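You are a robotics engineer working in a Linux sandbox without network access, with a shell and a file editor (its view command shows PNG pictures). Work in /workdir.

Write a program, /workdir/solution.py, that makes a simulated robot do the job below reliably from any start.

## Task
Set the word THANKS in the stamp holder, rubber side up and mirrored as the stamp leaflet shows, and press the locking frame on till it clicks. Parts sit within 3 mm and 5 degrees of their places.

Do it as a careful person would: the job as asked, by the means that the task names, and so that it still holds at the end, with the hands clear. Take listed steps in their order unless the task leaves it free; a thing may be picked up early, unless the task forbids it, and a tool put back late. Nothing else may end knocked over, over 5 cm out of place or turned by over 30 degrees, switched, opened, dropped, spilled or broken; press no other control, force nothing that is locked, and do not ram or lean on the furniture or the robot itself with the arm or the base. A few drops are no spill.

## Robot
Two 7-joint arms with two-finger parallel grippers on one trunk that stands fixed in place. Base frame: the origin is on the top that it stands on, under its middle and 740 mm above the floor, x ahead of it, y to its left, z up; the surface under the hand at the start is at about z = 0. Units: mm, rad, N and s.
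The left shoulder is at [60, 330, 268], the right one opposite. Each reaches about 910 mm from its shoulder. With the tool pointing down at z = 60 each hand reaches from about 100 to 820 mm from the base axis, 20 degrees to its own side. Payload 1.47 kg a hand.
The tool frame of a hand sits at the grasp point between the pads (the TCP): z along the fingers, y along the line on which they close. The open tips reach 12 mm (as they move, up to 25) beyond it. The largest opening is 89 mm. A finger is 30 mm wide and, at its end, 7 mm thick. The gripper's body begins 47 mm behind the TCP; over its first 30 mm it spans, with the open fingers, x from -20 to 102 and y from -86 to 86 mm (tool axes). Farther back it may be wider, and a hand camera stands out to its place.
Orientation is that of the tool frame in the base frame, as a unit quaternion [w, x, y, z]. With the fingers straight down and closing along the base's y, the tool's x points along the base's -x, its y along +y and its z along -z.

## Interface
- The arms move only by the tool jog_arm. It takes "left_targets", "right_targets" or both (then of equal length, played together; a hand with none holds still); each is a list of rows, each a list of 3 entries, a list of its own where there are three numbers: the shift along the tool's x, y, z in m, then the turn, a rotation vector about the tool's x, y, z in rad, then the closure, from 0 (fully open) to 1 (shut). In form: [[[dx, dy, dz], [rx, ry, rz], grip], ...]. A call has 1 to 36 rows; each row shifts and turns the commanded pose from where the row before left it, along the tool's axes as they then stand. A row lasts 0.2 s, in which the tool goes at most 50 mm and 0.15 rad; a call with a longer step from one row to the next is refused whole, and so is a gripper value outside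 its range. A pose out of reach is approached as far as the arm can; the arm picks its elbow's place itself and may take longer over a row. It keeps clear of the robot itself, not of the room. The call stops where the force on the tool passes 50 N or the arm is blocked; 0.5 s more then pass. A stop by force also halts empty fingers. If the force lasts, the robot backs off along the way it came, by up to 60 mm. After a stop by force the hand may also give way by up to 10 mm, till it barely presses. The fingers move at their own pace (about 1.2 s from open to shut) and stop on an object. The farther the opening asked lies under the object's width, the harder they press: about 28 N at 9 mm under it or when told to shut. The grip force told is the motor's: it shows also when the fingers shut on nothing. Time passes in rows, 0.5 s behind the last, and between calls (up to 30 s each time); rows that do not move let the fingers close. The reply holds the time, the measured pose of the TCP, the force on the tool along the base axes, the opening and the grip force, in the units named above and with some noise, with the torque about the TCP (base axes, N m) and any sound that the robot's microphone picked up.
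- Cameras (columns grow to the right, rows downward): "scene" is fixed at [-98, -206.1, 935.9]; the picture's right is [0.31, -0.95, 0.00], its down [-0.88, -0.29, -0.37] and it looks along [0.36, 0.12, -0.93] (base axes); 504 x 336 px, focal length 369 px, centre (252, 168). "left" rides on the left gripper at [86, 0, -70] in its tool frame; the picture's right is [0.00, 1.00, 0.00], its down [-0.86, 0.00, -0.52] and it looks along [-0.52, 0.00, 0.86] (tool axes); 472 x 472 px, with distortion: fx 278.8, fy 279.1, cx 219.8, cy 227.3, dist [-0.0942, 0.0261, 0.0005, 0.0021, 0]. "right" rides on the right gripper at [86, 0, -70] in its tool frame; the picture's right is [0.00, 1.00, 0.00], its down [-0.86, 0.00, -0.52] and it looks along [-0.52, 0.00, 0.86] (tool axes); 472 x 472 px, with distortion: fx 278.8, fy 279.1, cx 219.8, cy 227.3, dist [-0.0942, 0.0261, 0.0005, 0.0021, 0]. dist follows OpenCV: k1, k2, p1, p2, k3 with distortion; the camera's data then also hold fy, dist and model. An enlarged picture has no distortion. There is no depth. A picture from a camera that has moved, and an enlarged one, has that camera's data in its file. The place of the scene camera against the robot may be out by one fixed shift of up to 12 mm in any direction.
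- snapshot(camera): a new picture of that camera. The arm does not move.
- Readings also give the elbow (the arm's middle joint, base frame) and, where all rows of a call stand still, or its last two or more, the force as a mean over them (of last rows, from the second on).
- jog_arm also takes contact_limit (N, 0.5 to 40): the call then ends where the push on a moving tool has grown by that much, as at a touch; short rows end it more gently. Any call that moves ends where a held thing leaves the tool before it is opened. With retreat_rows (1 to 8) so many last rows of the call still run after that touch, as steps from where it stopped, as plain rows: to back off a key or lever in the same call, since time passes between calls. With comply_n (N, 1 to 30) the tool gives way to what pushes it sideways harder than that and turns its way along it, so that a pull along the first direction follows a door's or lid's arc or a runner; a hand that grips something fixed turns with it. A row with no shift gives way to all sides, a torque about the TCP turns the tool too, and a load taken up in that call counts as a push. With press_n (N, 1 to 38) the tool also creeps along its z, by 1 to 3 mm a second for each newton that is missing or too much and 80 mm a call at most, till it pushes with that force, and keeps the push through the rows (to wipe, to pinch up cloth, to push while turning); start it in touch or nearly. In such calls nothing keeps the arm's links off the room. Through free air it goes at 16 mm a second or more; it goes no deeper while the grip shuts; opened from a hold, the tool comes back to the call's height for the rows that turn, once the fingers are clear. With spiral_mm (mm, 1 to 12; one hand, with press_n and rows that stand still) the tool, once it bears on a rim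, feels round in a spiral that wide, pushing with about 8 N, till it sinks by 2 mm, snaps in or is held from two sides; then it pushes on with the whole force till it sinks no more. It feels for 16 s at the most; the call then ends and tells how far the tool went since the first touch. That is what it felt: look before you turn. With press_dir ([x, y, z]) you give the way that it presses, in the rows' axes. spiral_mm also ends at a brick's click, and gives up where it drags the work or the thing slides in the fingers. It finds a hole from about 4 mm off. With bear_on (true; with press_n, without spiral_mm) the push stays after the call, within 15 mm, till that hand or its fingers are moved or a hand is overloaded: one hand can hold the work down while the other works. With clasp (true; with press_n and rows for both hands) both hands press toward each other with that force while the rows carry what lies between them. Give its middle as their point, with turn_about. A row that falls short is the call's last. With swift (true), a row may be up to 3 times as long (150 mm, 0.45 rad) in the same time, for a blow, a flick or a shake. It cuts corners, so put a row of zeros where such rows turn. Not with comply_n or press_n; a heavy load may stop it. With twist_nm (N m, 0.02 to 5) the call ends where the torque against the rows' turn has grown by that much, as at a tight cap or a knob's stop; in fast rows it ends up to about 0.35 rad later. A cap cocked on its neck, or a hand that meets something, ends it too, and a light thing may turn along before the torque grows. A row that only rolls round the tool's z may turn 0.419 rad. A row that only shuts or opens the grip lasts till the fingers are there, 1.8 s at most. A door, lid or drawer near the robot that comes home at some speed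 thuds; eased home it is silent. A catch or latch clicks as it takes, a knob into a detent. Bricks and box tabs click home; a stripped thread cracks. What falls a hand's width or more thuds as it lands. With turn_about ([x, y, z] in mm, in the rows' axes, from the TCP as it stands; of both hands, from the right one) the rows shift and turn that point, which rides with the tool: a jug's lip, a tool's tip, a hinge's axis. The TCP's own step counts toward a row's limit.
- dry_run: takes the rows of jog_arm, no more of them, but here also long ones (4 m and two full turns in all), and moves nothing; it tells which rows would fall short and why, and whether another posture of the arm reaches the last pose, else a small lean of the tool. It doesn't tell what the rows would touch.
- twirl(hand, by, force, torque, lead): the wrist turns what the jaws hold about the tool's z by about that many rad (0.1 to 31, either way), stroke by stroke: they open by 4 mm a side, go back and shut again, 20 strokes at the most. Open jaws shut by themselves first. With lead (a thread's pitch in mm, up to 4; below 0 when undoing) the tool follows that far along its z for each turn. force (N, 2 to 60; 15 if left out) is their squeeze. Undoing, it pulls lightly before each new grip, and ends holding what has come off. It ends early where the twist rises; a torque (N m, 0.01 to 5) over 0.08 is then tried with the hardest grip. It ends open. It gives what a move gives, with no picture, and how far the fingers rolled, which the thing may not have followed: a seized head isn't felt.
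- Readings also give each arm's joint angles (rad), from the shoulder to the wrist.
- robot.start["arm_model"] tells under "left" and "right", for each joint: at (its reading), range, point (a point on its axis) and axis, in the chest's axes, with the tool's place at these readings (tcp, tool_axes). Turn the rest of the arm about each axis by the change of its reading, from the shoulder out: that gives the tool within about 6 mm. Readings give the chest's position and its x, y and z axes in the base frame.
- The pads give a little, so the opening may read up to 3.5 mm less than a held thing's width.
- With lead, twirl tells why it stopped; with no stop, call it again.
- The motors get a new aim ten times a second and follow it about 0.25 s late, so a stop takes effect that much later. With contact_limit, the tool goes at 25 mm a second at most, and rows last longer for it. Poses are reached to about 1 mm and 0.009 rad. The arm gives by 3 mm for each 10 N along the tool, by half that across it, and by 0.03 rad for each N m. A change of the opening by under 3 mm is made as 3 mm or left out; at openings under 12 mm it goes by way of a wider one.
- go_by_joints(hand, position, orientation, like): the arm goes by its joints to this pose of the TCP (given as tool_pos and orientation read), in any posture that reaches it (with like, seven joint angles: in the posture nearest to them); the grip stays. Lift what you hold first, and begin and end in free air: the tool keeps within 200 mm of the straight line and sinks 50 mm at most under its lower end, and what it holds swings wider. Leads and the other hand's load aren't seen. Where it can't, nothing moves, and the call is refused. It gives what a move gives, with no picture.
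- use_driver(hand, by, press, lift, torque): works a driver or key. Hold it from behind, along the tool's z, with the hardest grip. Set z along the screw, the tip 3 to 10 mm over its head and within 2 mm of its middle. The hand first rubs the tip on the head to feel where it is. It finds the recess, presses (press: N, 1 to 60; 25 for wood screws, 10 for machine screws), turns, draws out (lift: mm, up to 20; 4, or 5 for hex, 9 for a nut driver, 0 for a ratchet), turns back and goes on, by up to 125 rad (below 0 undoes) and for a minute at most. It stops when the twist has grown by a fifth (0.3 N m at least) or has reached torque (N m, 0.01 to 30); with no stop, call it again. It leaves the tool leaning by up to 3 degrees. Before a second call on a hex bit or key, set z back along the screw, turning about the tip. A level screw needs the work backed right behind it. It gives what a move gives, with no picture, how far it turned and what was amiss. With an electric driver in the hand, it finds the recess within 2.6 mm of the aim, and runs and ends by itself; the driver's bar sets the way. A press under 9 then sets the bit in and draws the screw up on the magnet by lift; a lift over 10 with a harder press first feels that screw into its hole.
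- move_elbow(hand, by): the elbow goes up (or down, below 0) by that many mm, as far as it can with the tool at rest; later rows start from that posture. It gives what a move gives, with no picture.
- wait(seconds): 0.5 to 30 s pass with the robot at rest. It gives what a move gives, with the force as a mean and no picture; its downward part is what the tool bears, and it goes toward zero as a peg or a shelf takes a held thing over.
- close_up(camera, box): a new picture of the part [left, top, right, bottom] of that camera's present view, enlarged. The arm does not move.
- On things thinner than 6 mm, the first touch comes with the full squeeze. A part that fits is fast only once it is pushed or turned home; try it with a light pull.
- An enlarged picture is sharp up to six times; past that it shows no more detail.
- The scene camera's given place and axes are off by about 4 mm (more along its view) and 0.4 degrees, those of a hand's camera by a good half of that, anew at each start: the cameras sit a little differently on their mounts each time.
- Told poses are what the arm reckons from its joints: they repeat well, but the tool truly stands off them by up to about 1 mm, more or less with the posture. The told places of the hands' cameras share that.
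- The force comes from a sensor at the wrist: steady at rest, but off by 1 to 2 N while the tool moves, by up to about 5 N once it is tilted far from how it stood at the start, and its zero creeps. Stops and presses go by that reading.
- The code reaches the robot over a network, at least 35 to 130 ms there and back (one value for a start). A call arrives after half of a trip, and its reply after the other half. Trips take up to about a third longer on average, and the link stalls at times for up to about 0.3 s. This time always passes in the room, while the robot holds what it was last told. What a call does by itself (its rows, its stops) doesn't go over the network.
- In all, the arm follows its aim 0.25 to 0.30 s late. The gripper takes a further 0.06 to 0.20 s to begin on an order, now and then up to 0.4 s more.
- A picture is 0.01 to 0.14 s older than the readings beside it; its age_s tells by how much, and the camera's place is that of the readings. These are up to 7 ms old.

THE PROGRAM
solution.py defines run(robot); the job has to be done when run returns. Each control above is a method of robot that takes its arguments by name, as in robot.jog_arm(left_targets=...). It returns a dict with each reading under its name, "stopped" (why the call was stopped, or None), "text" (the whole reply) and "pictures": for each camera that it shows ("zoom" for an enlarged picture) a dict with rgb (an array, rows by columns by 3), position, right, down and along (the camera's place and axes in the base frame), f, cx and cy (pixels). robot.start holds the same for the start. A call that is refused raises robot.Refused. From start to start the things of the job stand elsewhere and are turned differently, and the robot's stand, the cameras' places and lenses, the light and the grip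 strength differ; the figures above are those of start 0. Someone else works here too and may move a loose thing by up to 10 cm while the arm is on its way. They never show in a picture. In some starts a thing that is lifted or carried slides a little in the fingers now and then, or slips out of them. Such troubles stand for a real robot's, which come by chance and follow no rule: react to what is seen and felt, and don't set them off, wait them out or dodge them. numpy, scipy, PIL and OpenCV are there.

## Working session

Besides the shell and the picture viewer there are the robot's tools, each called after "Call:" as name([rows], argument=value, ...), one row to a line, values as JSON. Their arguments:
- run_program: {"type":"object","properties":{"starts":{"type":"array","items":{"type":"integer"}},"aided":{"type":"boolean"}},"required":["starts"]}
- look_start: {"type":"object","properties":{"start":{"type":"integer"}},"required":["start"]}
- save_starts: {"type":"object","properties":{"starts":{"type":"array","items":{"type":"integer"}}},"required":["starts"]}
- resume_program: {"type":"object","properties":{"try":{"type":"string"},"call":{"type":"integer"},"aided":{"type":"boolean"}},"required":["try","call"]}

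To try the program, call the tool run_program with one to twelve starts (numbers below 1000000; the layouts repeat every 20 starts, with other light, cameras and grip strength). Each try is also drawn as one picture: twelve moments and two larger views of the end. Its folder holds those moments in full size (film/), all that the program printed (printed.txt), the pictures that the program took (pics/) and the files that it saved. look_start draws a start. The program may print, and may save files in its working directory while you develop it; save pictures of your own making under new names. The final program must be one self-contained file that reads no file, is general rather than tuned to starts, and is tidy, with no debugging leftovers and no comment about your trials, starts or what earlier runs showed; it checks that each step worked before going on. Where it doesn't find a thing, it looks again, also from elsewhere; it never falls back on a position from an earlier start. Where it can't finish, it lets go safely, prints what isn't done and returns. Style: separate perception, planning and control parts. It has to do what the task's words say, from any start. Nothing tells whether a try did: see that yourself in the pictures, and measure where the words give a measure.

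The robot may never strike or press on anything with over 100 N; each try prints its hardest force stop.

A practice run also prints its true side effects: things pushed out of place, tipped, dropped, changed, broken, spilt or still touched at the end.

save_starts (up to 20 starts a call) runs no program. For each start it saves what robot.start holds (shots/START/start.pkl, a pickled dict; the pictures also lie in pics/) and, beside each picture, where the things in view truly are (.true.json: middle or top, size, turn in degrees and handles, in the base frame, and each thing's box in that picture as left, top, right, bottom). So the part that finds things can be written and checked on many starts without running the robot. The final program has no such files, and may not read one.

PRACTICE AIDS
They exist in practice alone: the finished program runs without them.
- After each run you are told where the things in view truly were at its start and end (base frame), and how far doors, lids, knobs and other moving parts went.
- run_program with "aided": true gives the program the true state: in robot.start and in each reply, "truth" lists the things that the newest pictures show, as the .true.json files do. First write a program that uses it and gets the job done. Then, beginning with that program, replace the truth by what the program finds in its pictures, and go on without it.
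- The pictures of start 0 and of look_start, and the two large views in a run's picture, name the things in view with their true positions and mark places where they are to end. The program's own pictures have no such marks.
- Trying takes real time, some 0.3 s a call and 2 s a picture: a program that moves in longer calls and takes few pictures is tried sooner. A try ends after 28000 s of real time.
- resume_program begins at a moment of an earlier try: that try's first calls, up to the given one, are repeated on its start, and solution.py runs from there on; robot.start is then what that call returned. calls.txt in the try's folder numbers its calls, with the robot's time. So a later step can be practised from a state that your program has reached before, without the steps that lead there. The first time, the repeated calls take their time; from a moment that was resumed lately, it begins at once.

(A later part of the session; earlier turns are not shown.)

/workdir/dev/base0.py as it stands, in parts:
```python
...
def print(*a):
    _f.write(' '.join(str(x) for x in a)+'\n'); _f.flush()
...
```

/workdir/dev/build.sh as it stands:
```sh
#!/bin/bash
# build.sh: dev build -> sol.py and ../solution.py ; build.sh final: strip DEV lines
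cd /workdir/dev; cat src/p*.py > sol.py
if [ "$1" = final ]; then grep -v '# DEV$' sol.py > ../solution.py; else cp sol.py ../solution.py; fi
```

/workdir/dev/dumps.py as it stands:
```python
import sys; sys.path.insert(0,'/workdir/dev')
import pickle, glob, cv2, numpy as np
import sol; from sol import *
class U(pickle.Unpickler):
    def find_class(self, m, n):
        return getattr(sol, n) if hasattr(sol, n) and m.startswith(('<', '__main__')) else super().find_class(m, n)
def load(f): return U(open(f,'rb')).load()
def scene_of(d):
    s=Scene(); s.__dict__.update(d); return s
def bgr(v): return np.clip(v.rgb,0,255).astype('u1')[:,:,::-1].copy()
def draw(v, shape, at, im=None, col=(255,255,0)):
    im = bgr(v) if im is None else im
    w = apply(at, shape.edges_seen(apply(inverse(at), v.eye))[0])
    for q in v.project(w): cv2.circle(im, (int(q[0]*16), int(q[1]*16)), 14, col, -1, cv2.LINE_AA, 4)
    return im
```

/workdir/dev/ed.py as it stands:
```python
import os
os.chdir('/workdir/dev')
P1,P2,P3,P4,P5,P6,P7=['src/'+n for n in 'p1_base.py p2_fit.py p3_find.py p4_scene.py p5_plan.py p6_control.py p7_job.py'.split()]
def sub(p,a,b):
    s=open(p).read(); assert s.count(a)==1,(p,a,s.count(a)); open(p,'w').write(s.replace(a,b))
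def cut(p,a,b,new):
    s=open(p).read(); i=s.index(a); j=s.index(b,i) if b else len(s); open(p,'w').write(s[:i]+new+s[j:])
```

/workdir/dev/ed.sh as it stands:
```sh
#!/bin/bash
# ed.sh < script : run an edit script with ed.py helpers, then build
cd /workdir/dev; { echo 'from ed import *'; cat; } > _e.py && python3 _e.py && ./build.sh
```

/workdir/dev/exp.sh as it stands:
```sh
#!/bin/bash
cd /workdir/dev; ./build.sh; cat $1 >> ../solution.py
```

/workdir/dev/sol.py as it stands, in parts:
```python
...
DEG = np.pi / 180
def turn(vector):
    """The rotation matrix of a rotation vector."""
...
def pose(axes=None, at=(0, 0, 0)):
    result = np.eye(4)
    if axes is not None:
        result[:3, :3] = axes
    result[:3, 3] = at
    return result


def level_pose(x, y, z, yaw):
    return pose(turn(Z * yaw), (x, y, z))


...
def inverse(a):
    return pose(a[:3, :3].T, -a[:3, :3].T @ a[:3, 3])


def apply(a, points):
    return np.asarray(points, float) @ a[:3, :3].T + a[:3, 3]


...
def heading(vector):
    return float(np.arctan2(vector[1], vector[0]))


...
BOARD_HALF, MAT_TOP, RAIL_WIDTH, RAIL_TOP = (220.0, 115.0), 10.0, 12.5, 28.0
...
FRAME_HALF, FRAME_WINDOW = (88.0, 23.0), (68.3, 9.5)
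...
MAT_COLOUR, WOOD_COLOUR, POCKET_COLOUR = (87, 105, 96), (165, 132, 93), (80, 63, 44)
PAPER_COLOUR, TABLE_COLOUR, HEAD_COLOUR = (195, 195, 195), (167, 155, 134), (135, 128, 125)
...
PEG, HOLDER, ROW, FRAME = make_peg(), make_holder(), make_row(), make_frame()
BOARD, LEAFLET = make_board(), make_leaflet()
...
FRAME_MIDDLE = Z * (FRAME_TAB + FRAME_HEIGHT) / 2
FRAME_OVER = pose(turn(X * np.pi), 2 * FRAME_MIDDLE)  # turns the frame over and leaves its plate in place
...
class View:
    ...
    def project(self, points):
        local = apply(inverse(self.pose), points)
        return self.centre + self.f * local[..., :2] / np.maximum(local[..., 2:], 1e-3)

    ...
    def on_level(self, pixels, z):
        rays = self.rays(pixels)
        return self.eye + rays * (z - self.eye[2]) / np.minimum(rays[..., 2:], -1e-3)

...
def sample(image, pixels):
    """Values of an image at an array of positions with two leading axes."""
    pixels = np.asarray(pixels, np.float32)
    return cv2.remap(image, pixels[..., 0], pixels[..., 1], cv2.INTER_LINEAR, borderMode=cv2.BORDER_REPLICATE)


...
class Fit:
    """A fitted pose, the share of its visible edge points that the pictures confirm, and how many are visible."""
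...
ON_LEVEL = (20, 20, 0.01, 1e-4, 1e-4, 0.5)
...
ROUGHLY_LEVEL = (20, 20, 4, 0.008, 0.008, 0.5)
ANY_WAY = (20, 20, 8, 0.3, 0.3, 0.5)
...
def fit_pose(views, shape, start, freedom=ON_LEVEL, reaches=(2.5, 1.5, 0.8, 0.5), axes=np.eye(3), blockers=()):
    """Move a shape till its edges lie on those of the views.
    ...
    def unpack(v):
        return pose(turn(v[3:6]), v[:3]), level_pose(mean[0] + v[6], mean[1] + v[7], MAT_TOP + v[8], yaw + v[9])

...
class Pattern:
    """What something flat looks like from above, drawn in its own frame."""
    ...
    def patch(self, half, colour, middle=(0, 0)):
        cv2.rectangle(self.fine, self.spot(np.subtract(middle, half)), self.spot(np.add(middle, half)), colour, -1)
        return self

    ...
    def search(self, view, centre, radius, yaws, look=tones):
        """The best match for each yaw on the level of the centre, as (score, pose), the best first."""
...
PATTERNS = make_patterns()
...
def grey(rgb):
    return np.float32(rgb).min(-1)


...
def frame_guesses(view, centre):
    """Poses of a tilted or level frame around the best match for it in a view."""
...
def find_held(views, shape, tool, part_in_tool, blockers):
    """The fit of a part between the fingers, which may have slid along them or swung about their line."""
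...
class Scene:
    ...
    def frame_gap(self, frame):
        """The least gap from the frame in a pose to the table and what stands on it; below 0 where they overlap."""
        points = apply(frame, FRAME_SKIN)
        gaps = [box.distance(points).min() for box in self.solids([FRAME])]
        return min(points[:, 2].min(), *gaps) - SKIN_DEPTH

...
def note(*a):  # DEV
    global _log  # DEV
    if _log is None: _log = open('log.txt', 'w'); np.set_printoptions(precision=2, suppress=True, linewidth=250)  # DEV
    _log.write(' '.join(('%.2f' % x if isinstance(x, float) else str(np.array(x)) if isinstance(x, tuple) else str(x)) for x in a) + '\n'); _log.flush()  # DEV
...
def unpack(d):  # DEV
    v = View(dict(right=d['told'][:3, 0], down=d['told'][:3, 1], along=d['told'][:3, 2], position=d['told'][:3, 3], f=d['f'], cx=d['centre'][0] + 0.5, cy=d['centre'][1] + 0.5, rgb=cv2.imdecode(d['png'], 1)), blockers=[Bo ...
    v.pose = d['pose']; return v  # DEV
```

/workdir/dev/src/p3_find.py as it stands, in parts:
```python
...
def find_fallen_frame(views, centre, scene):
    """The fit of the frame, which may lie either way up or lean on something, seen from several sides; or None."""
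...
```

View /tmp/v.png

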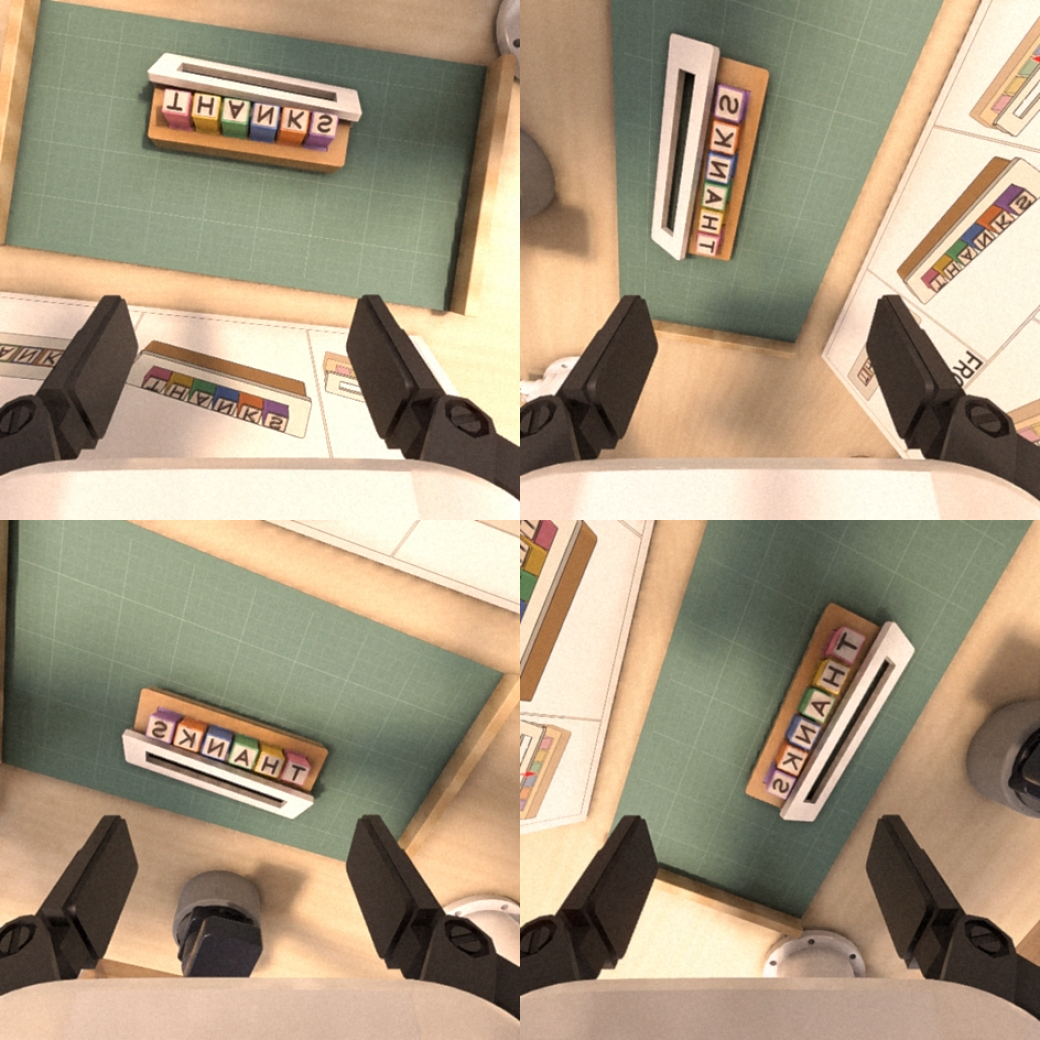

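```bash
cd /workdir/dev; cat > t_fallen.py <<'E'
from dumps import *
import time, sys
files = sorted(glob.glob('../runs/*/fallen*.pkl'))
sol.note = lambda *a: None
seen=set(); out=[]
for f in files:
    try: views, centre, sc, truth = load(f)
    except Exception as e: continue
    t = [t for t in (truth or []) if 'frame' in t['name']]
    if not t: continue
    t=t[0]
    key=(f.split('/')[2], tuple(t['centre']), tuple(np.round(centre)))
    if key in seen: continue
    seen.add(key)
    if np.linalg.norm(np.subtract(t['centre'],centre)[:2])>150: continue
    out.append(f)
    views=[unpack(v) for v in views]; scene=scene_of(sc)
    t0=time.time(); fit=find_fallen_frame(views, centre, scene)
    if fit:
        mid=apply(fit.pose,Z*8); tilt=np.degrees(np.arccos(fit.pose[2,2]))
        err=np.linalg.norm(mid-t['centre'])
        print(f[8:], len(views), t['centre'], t.get('tilt'), '-> %.1f tilt %.0f sup %.2f'%(err,tilt,fit.support), '%.1fs'%(time.time()-t0), 'BAD' if err>3 else '')
    else: print(f[8:], len(views), t['centre'], t.get('tilt'), 'NONE')
E
python t_fallen.py; grep -n "def grey" -A4 src/p3_find.py
```

```text
030_start24/fallen001.pkl 4 [352.0, -12.0, 24.0] 34 -> 9.2 tilt 146 sup 0.82 4.5s BAD
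030_start24/fallen003.pkl 4 [366.0, -13.0, 18.0] 180 -> 1.2 tilt 179 sup 0.94 4.6s 
030_start24/fallen004.pkl 4 [392.0, -12.0, 18.0] 180 -> 1.4 tilt 178 sup 0.94 4.7s 
030_start24/fallen008.pkl 4 [397.0, -13.0, 18.0] 180 -> 2.1 tilt 178 sup 0.92 5.9s 
030_start24/fallen013.pkl 4 [347.0, -6.0, 23.0] 25 -> 1.4 tilt 24 sup 0.77 5.1s 
030_start24/fallen015.pkl 4 [386.0, 8.0, 18.0] 180 -> 2.3 tilt 179 sup 0.95 5.2s 
031_start24/fallen001.pkl 4 [392.0, 13.0, 18.0] 180 -> 1.4 tilt 178 sup 0.94 4.9s 
031_start24/fallen006.pkl 4 [371.0, 32.0, 18.0] 180 -> 1.8 tilt 179 sup 0.93 4.3s 
031_start24/fallen011.pkl 4 [353.0, 24.0, 22.0] 21 -> 1.4 tilt 20 sup 0.78 5.6s 
031_start24/fallen013.pkl 4 [377.0, 6.0, 18.0] 180 -> 1.2 tilt 180 sup 0.95 4.8s 
031_start24/fallen018.pkl 4 [384.0, 15.0, 18.0] 180 -> 1.8 tilt 178 sup 0.95 4.5s 
035_start40/fallen006.pkl 4 [295.0, 0.0, 18.0] 0 -> 1.5 tilt 2 sup 0.97 4.4s 
035_start40/fallen043.pkl 4 [296.0, 0.0, 18.0] 0 -> 1.3 tilt 3 sup 0.97 5.2s 
035_start49/fallen007.pkl 4 [295.0, 0.0, 18.0] 0 -> 1.8 tilt 4 sup 0.96 5.3s 
035_start51/fallen016.pkl 4 [295.0, 50.0, 18.0] 0 -> 1.2 tilt 1 sup 0.94 4.3s 
035_start54/fallen006.pkl 4 [295.0, 50.0, 18.0] 0 -> 1.1 tilt 3 sup 0.97 4.7s 
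035_start54/fallen056.pkl 4 [297.0, 50.0, 18.0] 0 -> 1.5 tilt 3 sup 0.97 4.9s 
039_start40/fallen006.pkl 4 [295.0, 0.0, 18.0] 0 -> 1.4 tilt 3 sup 0.97 4.8s 
039_start49/fallen007.pkl 4 [295.0, 0.0, 18.0] 0 -> 1.6 tilt 3 sup 0.97 4.2s 
039_start49/fallen041.pkl 4 [297.0, 0.0, 18.0] 0 -> 1.9 tilt 4 sup 0.96 4.8s 
039_start51/fallen013.pkl 4 [295.0, 50.0, 18.0] 0 -> 1.3 tilt 2 sup 0.94 5.3s 
039_start54/fallen006.pkl 4 [295.0, 50.0, 18.0] 0 -> 1.2 tilt 3 sup 0.97 5.3s 
040_start0/fallen006.pkl 4 [295.0, 0.0, 18.0] 0 -> 1.7 tilt 2 sup 0.96 4.4s 
041_start49/fallen007.pkl 4 [295.0, 0.0, 18.0] 0 -> 1.8 tilt 4 sup 0.95 4.2s 
042_start71/fallen006.pkl 4 [295.0, 50.0, 18.0] 0 -> 1.7 tilt 2 sup 0.93 4.8s 
042_start74/fallen006.pkl 4 [295.0, 50.0, 18.0] 0 -> 0.8 tilt 3 sup 0.97 4.7s 
053_start100/fallen006.pkl 4 [295.0, 0.0, 18.0] 0 -> 0.7 tilt 2 sup 0.96 4.0s 
053_start11/fallen006.pkl 4 [295.0, 50.0, 18.0] 0 -> 1.5 tilt 3 sup 0.97 3.9s 
053_start14/fallen006.pkl 4 [295.0, 50.0, 18.0] 0 -> 0.8 tilt 2 sup 0.95 4.3s 
056_start111/fallen006.pkl 4 [295.0, 50.0, 18.0] 0 -> 1.1 tilt 2 sup 0.96 4.3s 
056_start129/fallen006.pkl 4 [295.0, 0.0, 18.0] 0 -> 1.3 tilt 2 sup 0.95 4.9s 
057_start111/fallen000.pkl 4 [205.0, 51.0, 47.0] 46 -> 1.7 tilt 46 sup 0.98 4.6s 
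058_start111/fallen000.pkl 4 [205.0, 51.0, 47.0] 46 -> 8.8 tilt 134 sup 0.98 5.0s BAD
058_start111/fallen001.pkl 4 [176.0, 52.0, 24.0] 38 NONE
160:def grey(rgb):
161-    return np.float32(rgb).min(-1)
162-
163-
164-def shows_letter(view, peg):
```

```bash
cd /workdir; for r in 056_start129 056_start111 053_start14; do grep -v "^  jog\|^  swing\|snap\|^  peg\|^calib" runs/$r/log.txt | head -42 | cut -c1-200; echo; done
```

```text
bar 22.00 0.85 [211.15   2.7   32.  ]
holder False [210.9    1.3   12.27] [  0.01   0.05 -90.1 ] 1.00 464
bar 16.00 0.89 [297.17   2.45  26.  ]
frame [296.79   1.29  24.62] [-0.01  0.    1.  ] 0.80 526 1.40
mount [-1.12 -0.79  0.85] [0.07 0.02 0.01] [210.14   0.72  10.01]
bar 22.00 0.85 [210.39  -0.    32.  ]
holder False [210.15   0.5   10.86] [  0.01   0.06 -90.09] 1.00 464
bar 16.00 0.89 [296.48   1.74  26.  ]
frame [296.01   0.47  23.12] [-0.01  0.    1.  ] 0.76 526 -0.00
survey {'T': array([140., -45.,  28.]), 'H': array([ 298., -121.,   28.]), 'A': array([144., 157.,  28.]), 'N': array([ 59., -97.,  10.]), 'K': array([206., 143.,  28.]), 'S': array([127.,  11.,  28.]
bar 16.00 0.93 [296.48   1.74  26.  ]
frame [295.9    0.74  23.15] [-0.01 -0.    1.  ] 0.73 535 -0.10
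survey {'T': array([140., -45.,  28.]), 'H': array([ 298., -121.,   28.]), 'A': array([144., 157.,  28.]), 'N': array([ 59., -97.,  10.]), 'K': array([206., 143.,  28.]), 'S': array([127.,  11.,  28.]
bar 16.00 0.87 [296.55  -0.26  26.  ]
frame [296.5   -0.15  23.82] [-0.  0.  1.] 0.75 546 0.50
survey {'T': array([140., -45.,  28.]), 'H': array([ 298., -121.,   28.]), 'A': array([144., 157.,  28.]), 'N': array([ 59., -97.,  10.]), 'K': array([206., 143.,  28.]), 'S': array([127.,  11.,  28.]
bar 16.00 0.41 [304.24   7.32  26.  ]
frame [297.54   3.51  22.48] [ 0. -0.  1.] 0.54 46 -0.50
survey {'T': array([140., -45.,  28.]), 'H': array([ 298., -121.,   28.]), 'A': array([144., 157.,  28.]), 'N': array([ 59., -97.,  10.]), 'K': array([206., 143.,  28.]), 'S': array([127.,  11.,  28.]
bar 16.00 0.60 [294.48   1.67  26.  ]
frame [295.47   0.57  22.81] [-0. -0.  1.] 0.74 403 -0.20
survey {'T': array([140., -45.,  28.]), 'H': array([ 298., -121.,   28.]), 'A': array([144., 157.,  28.]), 'N': array([ 59., -97.,  10.]), 'K': array([206., 143.,  28.]), 'S': array([127.,  11.,  28.]
fallen [(0.95, 2114), (0.95, 2114), (0.95, 2114), (0.95, 2114), (0.95, 2114), (0.95, 2114)] [296.15   0.29  23.07] [-0.03 -0.01  1.  ] 0.92 -0.81
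hover T insert right tip [ 1.5  0.  16.8] tool z [ 0.  0. -1.] [139.87 -45.41  10.  ] [0.36 0.  ] 0.85
held [-0.21  0.25  0.45] [-0.43  0.01  0.12] 0.99 139
held [ 0.01 -0.01 -0.  ] [0.03 0.   0.01] 1.00 139
holder False [209.94   0.5    9.75] [  0.03   0.05 -90.11] 1.00 410
room 5.44 1.00
held [-0.   -0.03 -0.01] [ 0.06  0.02 -0.01] 0.99 136
holder False [209.95   0.62   9.75] [  0.04   0.06 -90.14] 1.00 384
lined up 1 [ 0.1  -0.01  0.64] 0.12
PLUNGE [0 0] [-0.1   0.39 -0.06]
holder False [210.16   0.49   9.77] [  0.04   0.06 -90.16] 1.00 458
seated? T [-0.38  0.26  0.18] 0.90
hover H insert right tip [ 4.5  0.  24.8] tool z [ 0. -0. -1.] [ 298.02 -121.14   10.  ] [0.37 0.  ] 0.93
held [0.07 0.29 0.35] [-0.03  0.15 -0.02] 0.99 154
held [-0.11  0.06  0.11] [-0.03  0.03  0.06] 0.98 151
holder False [210.04   0.71   9.98] [ -0.03  -0.01 -90.15] 0.99 418
room 3.43 0.92
held [ 0.1  -0.08 -0.12] [ 0.12 -0.05  0.07] 0.92 155
holder False [210.     0.64   9.71] [ -0.     0.01 -90.09] 1.00 370
lined up 3 [ 0.15 -0.03 -0.37] 0.20

bar 22.00 0.85 [209.48  49.68  32.  ]
holder False [209.2   48.81  10.35] [  0.     0.   -89.87] 1.00 464
bar 16.00 0.81 [295.57  48.68  26.  ]
frame [294.84  49.09  23.38] [-0.01  0.    1.  ] 0.72 546 -0.00
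mount [1.08 1.84 0.57] [ 0.12 -0.06  0.02] [210.05  49.88   9.63]
bar 22.00 0.84 [210.13  50.32  32.  ]
holder False [210.07  49.62  10.71] [ -0.03  -0.   -89.9 ] 1.00 464
bar 16.00 0.78 [296.15  51.32  26.  ]
frame [295.74  49.86  23.57] [-0.01  0.    1.  ] 0.74 546 0.10
survey {'T': array([207., 192.,  28.]), 'H': array([ 289., -112.,   28.]), 'A': array([ 74., 144.,  11.]), 'N': array([264., 174.,  28.]), 'K': array([ 61., 101.,  11.]), 'S': array([78., -6., 10.])} 
bar 16.00 0.89 [296.15  51.32  26.  ]
frame [295.91  50.48  22.54] [-0.01 -0.    1.  ] 0.71 535 -0.60
survey {'T': array([207., 192.,  28.]), 'H': array([ 289., -112.,   28.]), 'A': array([ 74., 144.,  11.]), 'N': array([264., 174.,  28.]), 'K': array([ 61., 101.,  11.]), 'S': array([78., -6., 10.])} 
bar 16.00 0.57 [296.22  49.32  26.  ]
frame [294.96  49.    24.14] [-0.  0.  1.] 0.68 457 1.00
survey {'T': array([207., 192.,  28.]), 'H': array([ 289., -112.,   28.]), 'A': array([ 74., 144.,  11.]), 'N': array([264., 174.,  28.]), 'K': array([ 61., 101.,  11.]), 'S': array([78., -6., 10.])} 
bar 16.00 0.78 [300.35  52.51  26.  ]
frame [296.75  50.73  23.28] [-0.  0.  1.] 0.92 174 0.20
survey {'T': array([207., 192.,  28.]), 'H': array([ 289., -112.,   28.]), 'A': array([ 74., 144.,  11.]), 'N': array([264., 174.,  28.]), 'K': array([ 61., 101.,  11.]), 'S': array([78., -6., 10.])} 
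bar 16.00 0.56 [296.15  51.32  26.  ]
frame [295.69  50.17  23.09] [-0.01  0.    1.  ] 0.79 398 -0.30
survey {'T': array([207., 192.,  28.]), 'H': array([ 289., -112.,   28.]), 'A': array([ 74., 144.,  11.]), 'N': array([264., 174.,  28.]), 'K': array([ 61., 101.,  11.]), 'S': array([78., -6., 10.])} 
fallen [(0.96, 2114), (0.96, 2114), (0.96, 2114), (0.96, 2114), (0.96, 2114), (0.96, 2114)] [295.89  49.88  22.68] [-0.03 -0.    1.  ] 0.93 -0.89
hover T insert right tip [ 1.5  0.  16.8] tool z [ 0.  0. -1.] [206.59 192.03  10.  ] [0.61 0.  ] 0.84
held [-1.04  0.05  0.62] [-0.1 -0.1 -0.1] 0.99 137
held [ 0.11  0.02 -0.13] [-0.06 -0.01 -0.16] 0.98 143
holder False [209.92  49.47   9.5 ] [  0.02   0.04 -89.95] 1.00 392
room 4.46 1.00
held [ 0.01 -0.02 -0.  ] [ 0.04 -0.01  0.01] 0.99 131
holder False [209.99  49.59   9.16] [  0.03   0.05 -89.97] 0.99 360
lined up 7 [-0.12 -0.28  0.03] 0.29
PLUNGE [0 0] [-0.52  0.12  0.23]
holder False [209.9   49.82   9.45] [  0.03   0.04 -89.95] 1.00 441
seated? T [-0.54  0.29  0.27] 0.88
hover H insert right tip [ 4.5  0.  24.8] tool z [ 0. -0. -1.] [ 288.54 -111.72   10.  ] [0.65 0.  ] 0.90
held [-0.64  1.15  0.59] [ 0.07 -0.05 -0.19] 0.97 169
held [ 0.04  0.01 -0.02] [0.03 0.05 0.02] 0.94 176
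holder False [210.24  49.41   9.51] [ -0.02  -0.   -89.94] 1.00 386
room 2.51 1.00
held [ 0.03 -0.   -0.07] [ 0.   -0.07 -0.  ] 0.91 171
holder False [210.02  49.8    9.29] [ -0.02  -0.   -89.95] 1.00 361
lined up 6 [ 0.02 -0.08  0.13] 0.13

bar 22.00 0.86 [209.84  47.34  32.  ]
holder False [209.75  46.75  10.92] [ -0.08  -0.03 -89.87] 1.00 464
bar 16.00 0.90 [295.85  48.34  26.  ]
frame [295.51  47.16  23.1 ] [-0.01  0.    1.  ] 0.76 546 -0.20
mount [ 1.7  -1.77 -0.73] [-0.03  0.05  0.04] [208.74  49.37  10.3 ]
bar 22.00 0.85 [208.09  49.2   32.  ]
holder False [207.98  48.78  11.35] [ -0.04   0.02 -89.89] 1.00 464
bar 16.00 0.90 [294.11  50.21  26.  ]
frame [293.76  49.1   23.58] [-0.01  0.    1.  ] 0.77 546 0.30
survey {'T': array([ 86., 232.,  10.]), 'H': array([307., -76.,  28.]), 'A': array([ 152., -125.,   28.]), 'N': array([195., 201.,  28.]), 'K': array([152., -28.,  28.]), 'S': array([ 77., -51.,  11.]
bar 16.00 0.93 [294.11  50.21  26.  ]
frame [294.13  49.69  23.18] [-0.01 -0.    1.  ] 0.73 535 0.00
survey {'T': array([ 86., 232.,  10.]), 'H': array([307., -76.,  28.]), 'A': array([ 152., -125.,   28.]), 'N': array([195., 201.,  28.]), 'K': array([152., -28.,  28.]), 'S': array([ 77., -51.,  11.]
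bar 16.00 0.67 [294.18  48.21  26.  ]
frame [293.86  48.46  23.97] [-0.  0.  1.] 0.73 456 0.80
survey {'T': array([ 86., 232.,  10.]), 'H': array([307., -76.,  28.]), 'A': array([ 152., -125.,   28.]), 'N': array([195., 201.,  28.]), 'K': array([152., -28.,  28.]), 'S': array([ 77., -51.,  11.]
bar 16.00 0.79 [298.31  51.39  26.  ]
frame [294.95  50.09  23.84] [-0.  0.  1.] 0.91 152 0.80
survey {'T': array([ 86., 232.,  10.]), 'H': array([307., -76.,  28.]), 'A': array([ 152., -125.,   28.]), 'N': array([195., 201.,  28.]), 'K': array([152., -28.,  28.]), 'S': array([ 77., -51.,  11.]
bar 16.00 0.63 [294.11  50.21  26.  ]
frame [293.64  49.86  23.47] [-0.  0.  1.] 0.80 424 0.20
survey {'T': array([ 86., 232.,  10.]), 'H': array([307., -76.,  28.]), 'A': array([ 152., -125.,   28.]), 'N': array([195., 201.,  28.]), 'K': array([152., -28.,  28.]), 'S': array([ 77., -51.,  11.]
fallen [(0.95, 2029), (0.95, 2029), (0.95, 2029), (0.95, 2029), (0.95, 2029), (0.95, 2029)] [294.62  49.27  23.29] [-0.03 -0.    1.  ] 0.94 -0.35
  out of reach right [ 82.43 233.94  34.79] [-0.55  0.33 -0.77]
  out of reach right [ 85.75 231.98  39.39] [-0.55  0.33 -0.77]
  out of reach right [ 82.56 233.86  37.57] [-0.49  0.29 -0.82]
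  out of reach right [ 83.7  233.19  38.64] [-0.61  0.36 -0.71]
  out of reach right [ 94.28 226.95  34.77] [-0.43  0.25 -0.87]
hover T lay right tip [-5.59  0.   22.9 ] tool z [-0.55  0.33 -0.77] [102.42 223.19  10.  ] [0.93 0.  ] 1.00
hover T lay right tip [-5.59  0.   22.9 ] tool z [-0.55  0.33 -0.77] [102.47 223.39  10.  ] [0.2 0. ] 0.99
held [ 0.66 -0.79 -1.65] [-0.12 -6.45  0.06] 0.98 102
set down lay [ 234.9  -111.42   20.  ]
held [ 0.45  0.01 -0.49] [ 0.07 -0.67  0.03] 0.92 103
hover T stand right tip [ 1.36  0.   31.27] tool z [ 0.09 -0.15 -0.98] [ 233.93 -110.71   20.  ] [1.2  0.01] 0.94
held [-0.82 -0.64  0.54] [177.21   0.18 -31.28] 0.93 121
set down stand [274.96 330.58   3.09]
held [-0.47  0.07  0.24] [-0.08 -0.18 -0.03] 0.99 121
hover T insert right tip [ 1.5  0.  16.8] tool z [-0. -0. -1.] [275.45 327.23   0.  ] [3.39 0.  ] 0.98
held [ 0.29 -0.29  0.09] [-0.2   0.17 -0.07] 0.96 143
held [-0.01 -0.02 -0.04] [ 0.04 -0.08  0.03] 0.97 143
holder False [208.7   49.27   9.99] [  0.02   0.03 -89.93] 0.99 432
room 4.85 1.00
```

```bash
cd /workdir; for r in runs/056_*; do echo $r; grep -A12 "^hover frame" $r/log.txt | grep "^frame\|^held" | cut -c1-120 | head -2; done; grep -n "" runs/056_start129/log.txt | grep -A40 "hover frame" | grep -v "jog\|swing" | cut -c1-150
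```

```text
runs/056_start110
frame [394.44 -50.35  22.92] [-0. -0.  1.] 1.00 509 -0.30
held [ 0.24 -0.59  0.62] [-0.36 -0.04  0.12] 0.77 556
runs/056_start111
frame [295.99  49.73  22.7 ] [-0.03 -0.    1.  ] 1.00 509 -0.80
held [0.88 0.52 0.54] [ 1.79 -0.11 -0.18] 0.71 577
runs/056_start112
frame [388.44   8.16  22.62] [ 0. -0.  1.] 0.95 509 -0.50
held [ 0.41  0.85 -0.32] [-0.16  0.04 -0.28] 0.77 544
runs/056_start113
frame [395.27  49.41  22.03] [ 0. -0.  1.] 1.00 509 -1.30
held [-0.29  0.12  0.45] [-0.08  0.02 -0.11] 0.77 556
runs/056_start114
frame [294.33  48.96  22.59] [-0. -0.  1.] 1.00 509 -0.50
held [ 0.12 -0.37  0.  ] [ 0.18 -0.03 -0.3 ] 0.76 560
runs/056_start115
frame [394.47 -99.82  22.71] [-0. -0.  1.] 0.97 509 -0.30
held [ 0.03 -0.65  0.12] [-0.16  0.08 -0.04] 0.77 549
runs/056_start116
frame [395.41 -49.66  23.51] [ 0. -0.  1.] 1.00 509 0.30
held [ 0.03 -0.3   0.23] [-0.4  -0.1  -0.02] 0.80 557
runs/056_start117
frame [396.03  49.97  23.14] [-0. -0.  1.] 1.00 509 -0.10
held [0.29 1.24 0.48] [-0.15 -0.16 -0.26] 0.72 576
runs/056_start118
frame [399.76  11.57  22.49] [ 0. -0.  1.] 1.00 509 -0.90
held [-0.36 -0.41  0.5 ] [-0.21 -0.11  0.1 ] 0.75 557
runs/056_start119
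frame [395.43   0.    23.1 ] [ 0. -0.  1.] 1.00 509 -0.10
held [0.35 0.4  0.15] [-0.07 -0.07 -0.08] 0.78 552
runs/056_start127
frame [304.79 -27.59  22.93] [-0. -0.  1.] 1.00 509 -0.30
held [-0.33 -0.87  0.47] [ 0.01 -0.07  0.05] 0.73 580
runs/056_start129
frame [295.85   0.47  22.58] [-0.03 -0.    1.  ] 1.00 509 -0.90
held [-0.4   0.46  0.11] [ 1.71 -0.02  0.06] 0.77 578
416:hover frame insert right [-0.  -0.  33.5] 60.00
417:  snap 68
418:frame [295.85   0.47  22.58] [-0.03 -0.    1.  ] 1.00 509 -0.90
423:  snap 69
424:  snap 70
425:held [-0.4   0.46  0.11] [ 1.71 -0.02  0.06] 0.77 578
429:  snap 71
430:  snap 72
431:held [-0.01 -0.06 -0.03] [ 0.33 -0.03  0.  ] 0.78 579
433:  snap 73
434:  snap 74
435:held [ 0.   -0.01 -0.  ] [ 0.03 -0.   -0.  ] 0.80 578
436:  snap 75
437:holder False [210.09   0.78  10.  ] [  0.     0.   -90.16] 0.00 0
438:  snap 76
439:  snap 77
440:holder True [210.     0.81   9.68] [  0.17   0.11 -89.9 ] 0.90 901
449:lined up 8 [ 0.46 -0.3  -0.17] 0.48
451:PLUNGE [0 0] [-0.34  0.08  1.53]
456:  snap 78
```

```bash
cd /workdir/dev; cat > t_tmp.py <<'E'
from dumps import *
for f in ('../runs/056_start129/fallen006.pkl','../runs/056_start111/fallen006.pkl'):
    views, centre, sc, truth = load(f)
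    print([t for t in truth if 'frame' in t['name']])
views=[unpack(v) for v in views]; scene=scene_of(sc)
fit=find_fallen_frame(views, centre, scene)
flat=fit_pose(views, FRAME, level_pose(*fit.pose[:2,3],10,heading(fit.pose[:3,0])), ON_LEVEL)
print(fit.support, flat.support)
E
python t_tmp.py; python - <<'E'
import cv2
a=cv2.imread('/workdir/runs/056_start129/snap068.jpg'); b=cv2.imread('/workdir/runs/056_start129/snap069.jpg')
print(a.shape,b.shape)
import numpy as np
cv2.imwrite('/tmp/v.png', np.hstack([cv2.resize(x,(700,700)) for x in (a,b)]))
E
```

```text
[{'name': 'locking frame', 'centre': [295.0, 0.0, 18.0], 'size': [176.0, 46.0, 16.0], 'yaw': -88.0, 'tilt': 0, 'foot_top_z': [10.0, 26.0]}]
[{'name': 'locking frame', 'centre': [295.0, 50.0, 18.0], 'size': [176.0, 46.0, 16.0], 'yaw': -88.0, 'tilt': 0, 'foot_top_z': [10.0, 26.0]}]
0.9593188166618347 0.9459459185600281
(472, 472, 3) (472, 472, 3)
```

View /tmp/v.png

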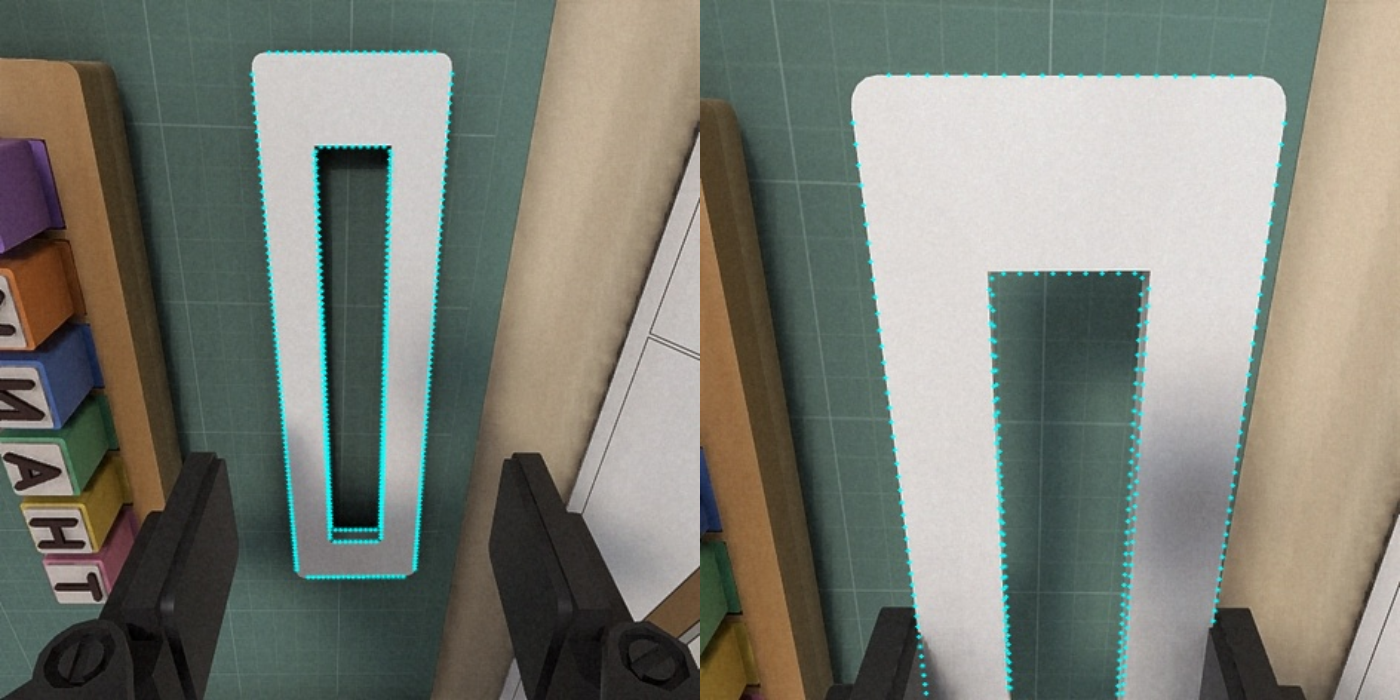

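```bash
cd /workdir/dev; ./ed.sh <<'E'
sub(P3, '''    def search(self, view, centre, radius, yaws, look=tones):
        """The best match for each yaw on the level of the centre, as (score, pose), the best first."""
''', '''    def search(self, view, centre, radius, yaws, look=tones, allowed=None):
        """The best match for each yaw on the level of the centre, as (score, pose), the best first."""
''')
sub(P3, '''        reach = self.half + margin
        results = []
''', '''        reach, ticks = self.half + margin, np.arange(-margin, margin + 1) * self.step
        places, results = np.stack(np.meshgrid(ticks, ticks, [0.0]), -1)[:, :, 0], []
''')
sub(P3, '''            _, score, _, spot = cv2.minMaxLoc(np.nan_to_num(scores))
            results.append((score, frame @ pose(at=(*((np.array(spot) - margin) * self.step), 0))))
''', '''            if allowed:
                scores *= allowed(apply(frame, places))
            _, score, _, (column, row) = cv2.minMaxLoc(np.nan_to_num(scores))
            results.append((score, frame @ pose(at=places[row, column])))
''')
sub(P3, '''PATTERNS = make_patterns()
''', '''PATTERNS = make_patterns()
# The frame seen squarely, and at a slant.
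FRAME_PATTERNS = [PATTERNS[FRAME], frame_pattern(16, 4)]
''')
sub(P3, '''def make_patterns():
''', '''def frame_pattern(half_width, half_window):
    pattern = Pattern((FRAME_HALF[0] + 9, half_width + 9), 2, MAT_COLOUR)
    return pattern.patch((FRAME_HALF[0], half_width), PAPER_COLOUR).patch((FRAME_WINDOW[0], half_window), MAT_COLOUR)


def make_patterns():
''')
sub(P3, '''        FRAME: Pattern(np.add(FRAME_HALF, 9), 2, MAT_COLOUR).patch(FRAME_HALF, PAPER_COLOUR)
        .patch(FRAME_WINDOW, MAT_COLOUR),
''', '''        FRAME: frame_pattern(FRAME_HALF[1], FRAME_WINDOW[1]),
''')
cut(P3, 'def frame_guesses(view, centre):', 'def find_held(', '''def frame_guesses(view, seen):
    """Poses of a tilted or level frame that would show in a view about where a level one was seen."""
    spots = view.project(apply(seen, [(0, aside, 0) for aside in range(-18, 19, 6)]))
    middles = [middle for height in range(4, 61, 8) for middle in view.on_level(spots, height)]
    tilts = [seen[:3, :3] @ turn(Y * pitch * DEG) @ turn(X * roll * DEG)
             for pitch in range(-10, 11, 5) for roll in range(-90, 90, 10)]
    return np.array([pose(tilt, middle - tilt @ FRAME_MIDDLE) for middle in middles for tilt in tilts])


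def find_fallen_frame(views, centre, scene):
    """The fit of the frame, which may lie either way up or lean on something, seen from several sides; or None."""
    def before_leaflet(points):
        return apply(inverse(scene.leaflet), points)[..., 1] < -15

    def lightness(view, guesses, offsets):
        points = np.array([(x, y, FRAME_MIDDLE[2], 1) for x in range(-60, 61, 12) for y in offsets])
        return sample(grey(view.smooth), view.project((guesses @ points.T).transpose(0, 2, 1)[..., :3])).mean(1)

    def rating(fit):
        return fit.support - 0.03 * min(abs(scene.frame_gap(fit.pose)), 10)

    likely, yaws = [], np.arange(-180, 0, 3) * DEG
    for view, pattern in itertools.product(views, FRAME_PATTERNS):
        _, seen = pattern.search(view, (*centre[:2], MAT_TOP + 18), 200, yaws, grey, before_leaflet)[0]
        guesses = frame_guesses(view, seen)
        contrast = sum(lightness(other, guesses, (-20, -13, 13, 20)) - lightness(other, guesses, (-30, 0, 30))
                       for other in views)
        likely += [(contrast[index], guesses[index]) for index in np.argsort(-contrast)[:4]]
    blockers = scene.blockers([FRAME, BOARD])
    fits = [fit_pose(views, FRAME, guess, ANY_WAY, (6, 4, 2.5, 1.5, 1), blockers=blockers)
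            for _, guess in sorted(likely, key=lambda pair: -pair[0])[:14]]
    best = max(fits + [Fit(fit.pose @ FRAME_OVER, fit.support, fit.count) for fit in fits], key=rating)
    if abs(best.pose[2, 2]) > np.cos(7 * DEG):
        level = fit_pose(views, FRAME, levelled(best.pose), ROUGHLY_LEVEL, blockers=blockers)
        best = level if rating(level) > rating(best) - 0.08 else best
    note('fallen', [(round(f.support, 2), f.count) for f in fits[:6]], apply(best.pose, FRAME_MIDDLE), best.pose[:3, 2], round(rating(best), 2), scene.frame_gap(best.pose))  # DEV
    return best if rating(best) > 0.55 and best.count > 300 else None


''')
sub(P3, '''def face_up(frame):
''', '''def levelled(frame):
    """The frame turned level about the middle of its plate."""
    at = level_pose(*apply(frame, FRAME_MIDDLE), heading(frame[:3, 0])) @ pose(at=-FRAME_MIDDLE)
    return at if frame[2, 2] > 0 else at @ FRAME_OVER


def face_up(frame):
''')
E
python t_fallen.py
```

```text
030_start24/fallen001.pkl 4 [352.0, -12.0, 24.0] 34 -> 9.2 tilt 146 sup 0.82 8.3s BAD
030_start24/fallen003.pkl 4 [366.0, -13.0, 18.0] 180 -> 1.2 tilt 180 sup 0.94 9.6s 
030_start24/fallen004.pkl 4 [392.0, -12.0, 18.0] 180 -> 1.3 tilt 180 sup 0.93 9.3s 
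030_start24/fallen008.pkl 4 [397.0, -13.0, 18.0] 180 -> 2.0 tilt 180 sup 0.92 9.6s 
030_start24/fallen013.pkl 4 [347.0, -6.0, 23.0] 25 -> 1.4 tilt 24 sup 0.77 9.2s 
030_start24/fallen015.pkl 4 [386.0, 8.0, 18.0] 180 -> 2.3 tilt 180 sup 0.96 9.9s 
031_start24/fallen001.pkl 4 [392.0, 13.0, 18.0] 180 -> 1.3 tilt 180 sup 0.93 10.6s 
031_start24/fallen006.pkl 4 [371.0, 32.0, 18.0] 180 -> 1.7 tilt 180 sup 0.98 10.0s 
031_start24/fallen011.pkl 4 [353.0, 24.0, 22.0] 21 -> 1.4 tilt 20 sup 0.78 8.9s 
031_start24/fallen013.pkl 4 [377.0, 6.0, 18.0] 180 -> 1.2 tilt 180 sup 0.97 10.3s 
031_start24/fallen018.pkl 4 [384.0, 15.0, 18.0] 180 -> 1.7 tilt 180 sup 0.95 9.9s 
035_start40/fallen006.pkl 4 [295.0, 0.0, 18.0] 0 -> 1.6 tilt 0 sup 0.97 8.5s 
035_start40/fallen043.pkl 4 [296.0, 0.0, 18.0] 0 -> 1.5 tilt 0 sup 0.96 9.4s 
035_start49/fallen007.pkl 4 [295.0, 0.0, 18.0] 0 -> 1.8 tilt 0 sup 0.95 8.6s 
035_start51/fallen016.pkl 4 [295.0, 50.0, 18.0] 0 -> 1.2 tilt 0 sup 0.93 9.5s 
035_start54/fallen006.pkl 4 [295.0, 50.0, 18.0] 0 -> 1.3 tilt 1 sup 0.97 9.2s 
035_start54/fallen056.pkl 4 [297.0, 50.0, 18.0] 0 -> 1.7 tilt 1 sup 0.94 7.9s 
039_start40/fallen006.pkl 4 [295.0, 0.0, 18.0] 0 -> 1.5 tilt 1 sup 0.96 8.1s 
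039_start49/fallen007.pkl 4 [295.0, 0.0, 18.0] 0 -> 1.6 tilt 0 sup 0.96 8.4s 
039_start49/fallen041.pkl 4 [297.0, 0.0, 18.0] 0 -> 1.6 tilt 0 sup 0.95 9.9s 
039_start51/fallen013.pkl 4 [295.0, 50.0, 18.0] 0 -> 1.3 tilt 0 sup 0.93 8.8s 
039_start54/fallen006.pkl 4 [295.0, 50.0, 18.0] 0 -> 1.5 tilt 0 sup 0.97 9.1s 
040_start0/fallen006.pkl 4 [295.0, 0.0, 18.0] 0 -> 1.8 tilt 1 sup 0.94 10.5s 
041_start49/fallen007.pkl 4 [295.0, 0.0, 18.0] 0 -> 1.9 tilt 0 sup 0.94 10.6s 
042_start71/fallen006.pkl 4 [295.0, 50.0, 18.0] 0 -> 1.6 tilt 1 sup 0.91 11.1s 
042_start74/fallen006.pkl 4 [295.0, 50.0, 18.0] 0 -> 0.8 tilt 0 sup 0.95 10.4s 
053_start100/fallen006.pkl 4 [295.0, 0.0, 18.0] 0 -> 0.9 tilt 1 sup 0.94 9.4s 
053_start11/fallen006.pkl 4 [295.0, 50.0, 18.0] 0 -> 1.7 tilt 1 sup 0.95 9.2s 
053_start14/fallen006.pkl 4 [295.0, 50.0, 18.0] 0 -> 0.9 tilt 1 sup 0.93 9.0s 
056_start111/fallen006.pkl 4 [295.0, 50.0, 18.0] 0 -> 0.9 tilt 0 sup 0.94 10.2s 
056_start129/fallen006.pkl 4 [295.0, 0.0, 18.0] 0 -> 1.2 tilt 1 sup 0.92 9.5s 
057_start111/fallen000.pkl 4 [205.0, 51.0, 47.0] 46 -> 1.7 tilt 46 sup 0.98 9.4s 
058_start111/fallen000.pkl 4 [205.0, 51.0, 47.0] 46 -> 1.5 tilt 46 sup 0.98 10.0s 
058_start111/fallen001.pkl 4 [176.0, 52.0, 24.0] 38 -> 9.3 tilt 142 sup 0.95 7.9s BAD
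```

```bash
cd /workdir/dev; ./exp.sh x_tmp.py
```

```text
(no output)
```

Call:
resume_program(try="056_start111", call=647, aided=true)

```text
start 111: the program ran to its end; ended at 904 s after 253 calls; force stops 0; side effects: none; picture: runs/059_start111/film.png
truly, at the start (base frame, mm): pink letter peg middle [206.0, 192.0, 28.0], turned 14.0 degrees; yellow letter peg middle [288.0, -112.0, 28.0], turned -58.0 degrees; green letter peg middle [73.0, 144.0, 11.0], turned -37.0 degrees; blue letter peg middle [263.0, 174.0, 28.0], turned 105.0 degrees; orange letter peg middle [60.0, 102.0, 11.0], turned 117.0 degrees; locking frame middle [295.0, 50.0, 18.0], turned -88.0 degrees; stamp leaflet middle [475.0, 34.0, 133.0], turned -87.0 degrees; stamp holder middle [209.0, 50.0, 21.0], turned -90.0 degrees; stamp project board middle [227.0, 50.0, 14.0], turned -90.0 degrees; purple scrapbook album middle [517.0, 625.0, 48.0], turned -95.0 degrees; grey scrapbook album middle [517.0, 625.0, 16.0], turned -87.0 degrees
truly, at the end (base frame, mm): pink letter peg middle [209.0, -7.0, 38.0], turned -90.0 degrees; yellow letter peg middle [209.0, 16.0, 38.0], turned -90.0 degrees; green letter peg middle [208.0, 39.0, 38.0], turned -89.0 degrees; blue letter peg middle [208.0, 63.0, 38.0], turned 90.0 degrees; orange letter peg middle [209.0, 86.0, 38.0], turned -90.0 degrees; purple letter peg middle [208.0, 108.0, 38.0], turned 90.0 degrees; locking frame middle [175.0, 59.0, 24.0], turned -93.0 degrees; red twine spool middle [577.0, -480.0, 40.0], turned 90.0 degrees
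Looking again: no grasp was found for the frame
Looking again: no grasp was found for the frame
Looking again: no grasp was found for the frame
Looking again: no grasp was found for the frame
Looking again: no grasp was found for the frame
Looking again: no grasp was found for the frame
Looking again: no grasp was found for the frame
Looking again: no grasp was found for the frame
Not done: the frame has not clicked on.
```

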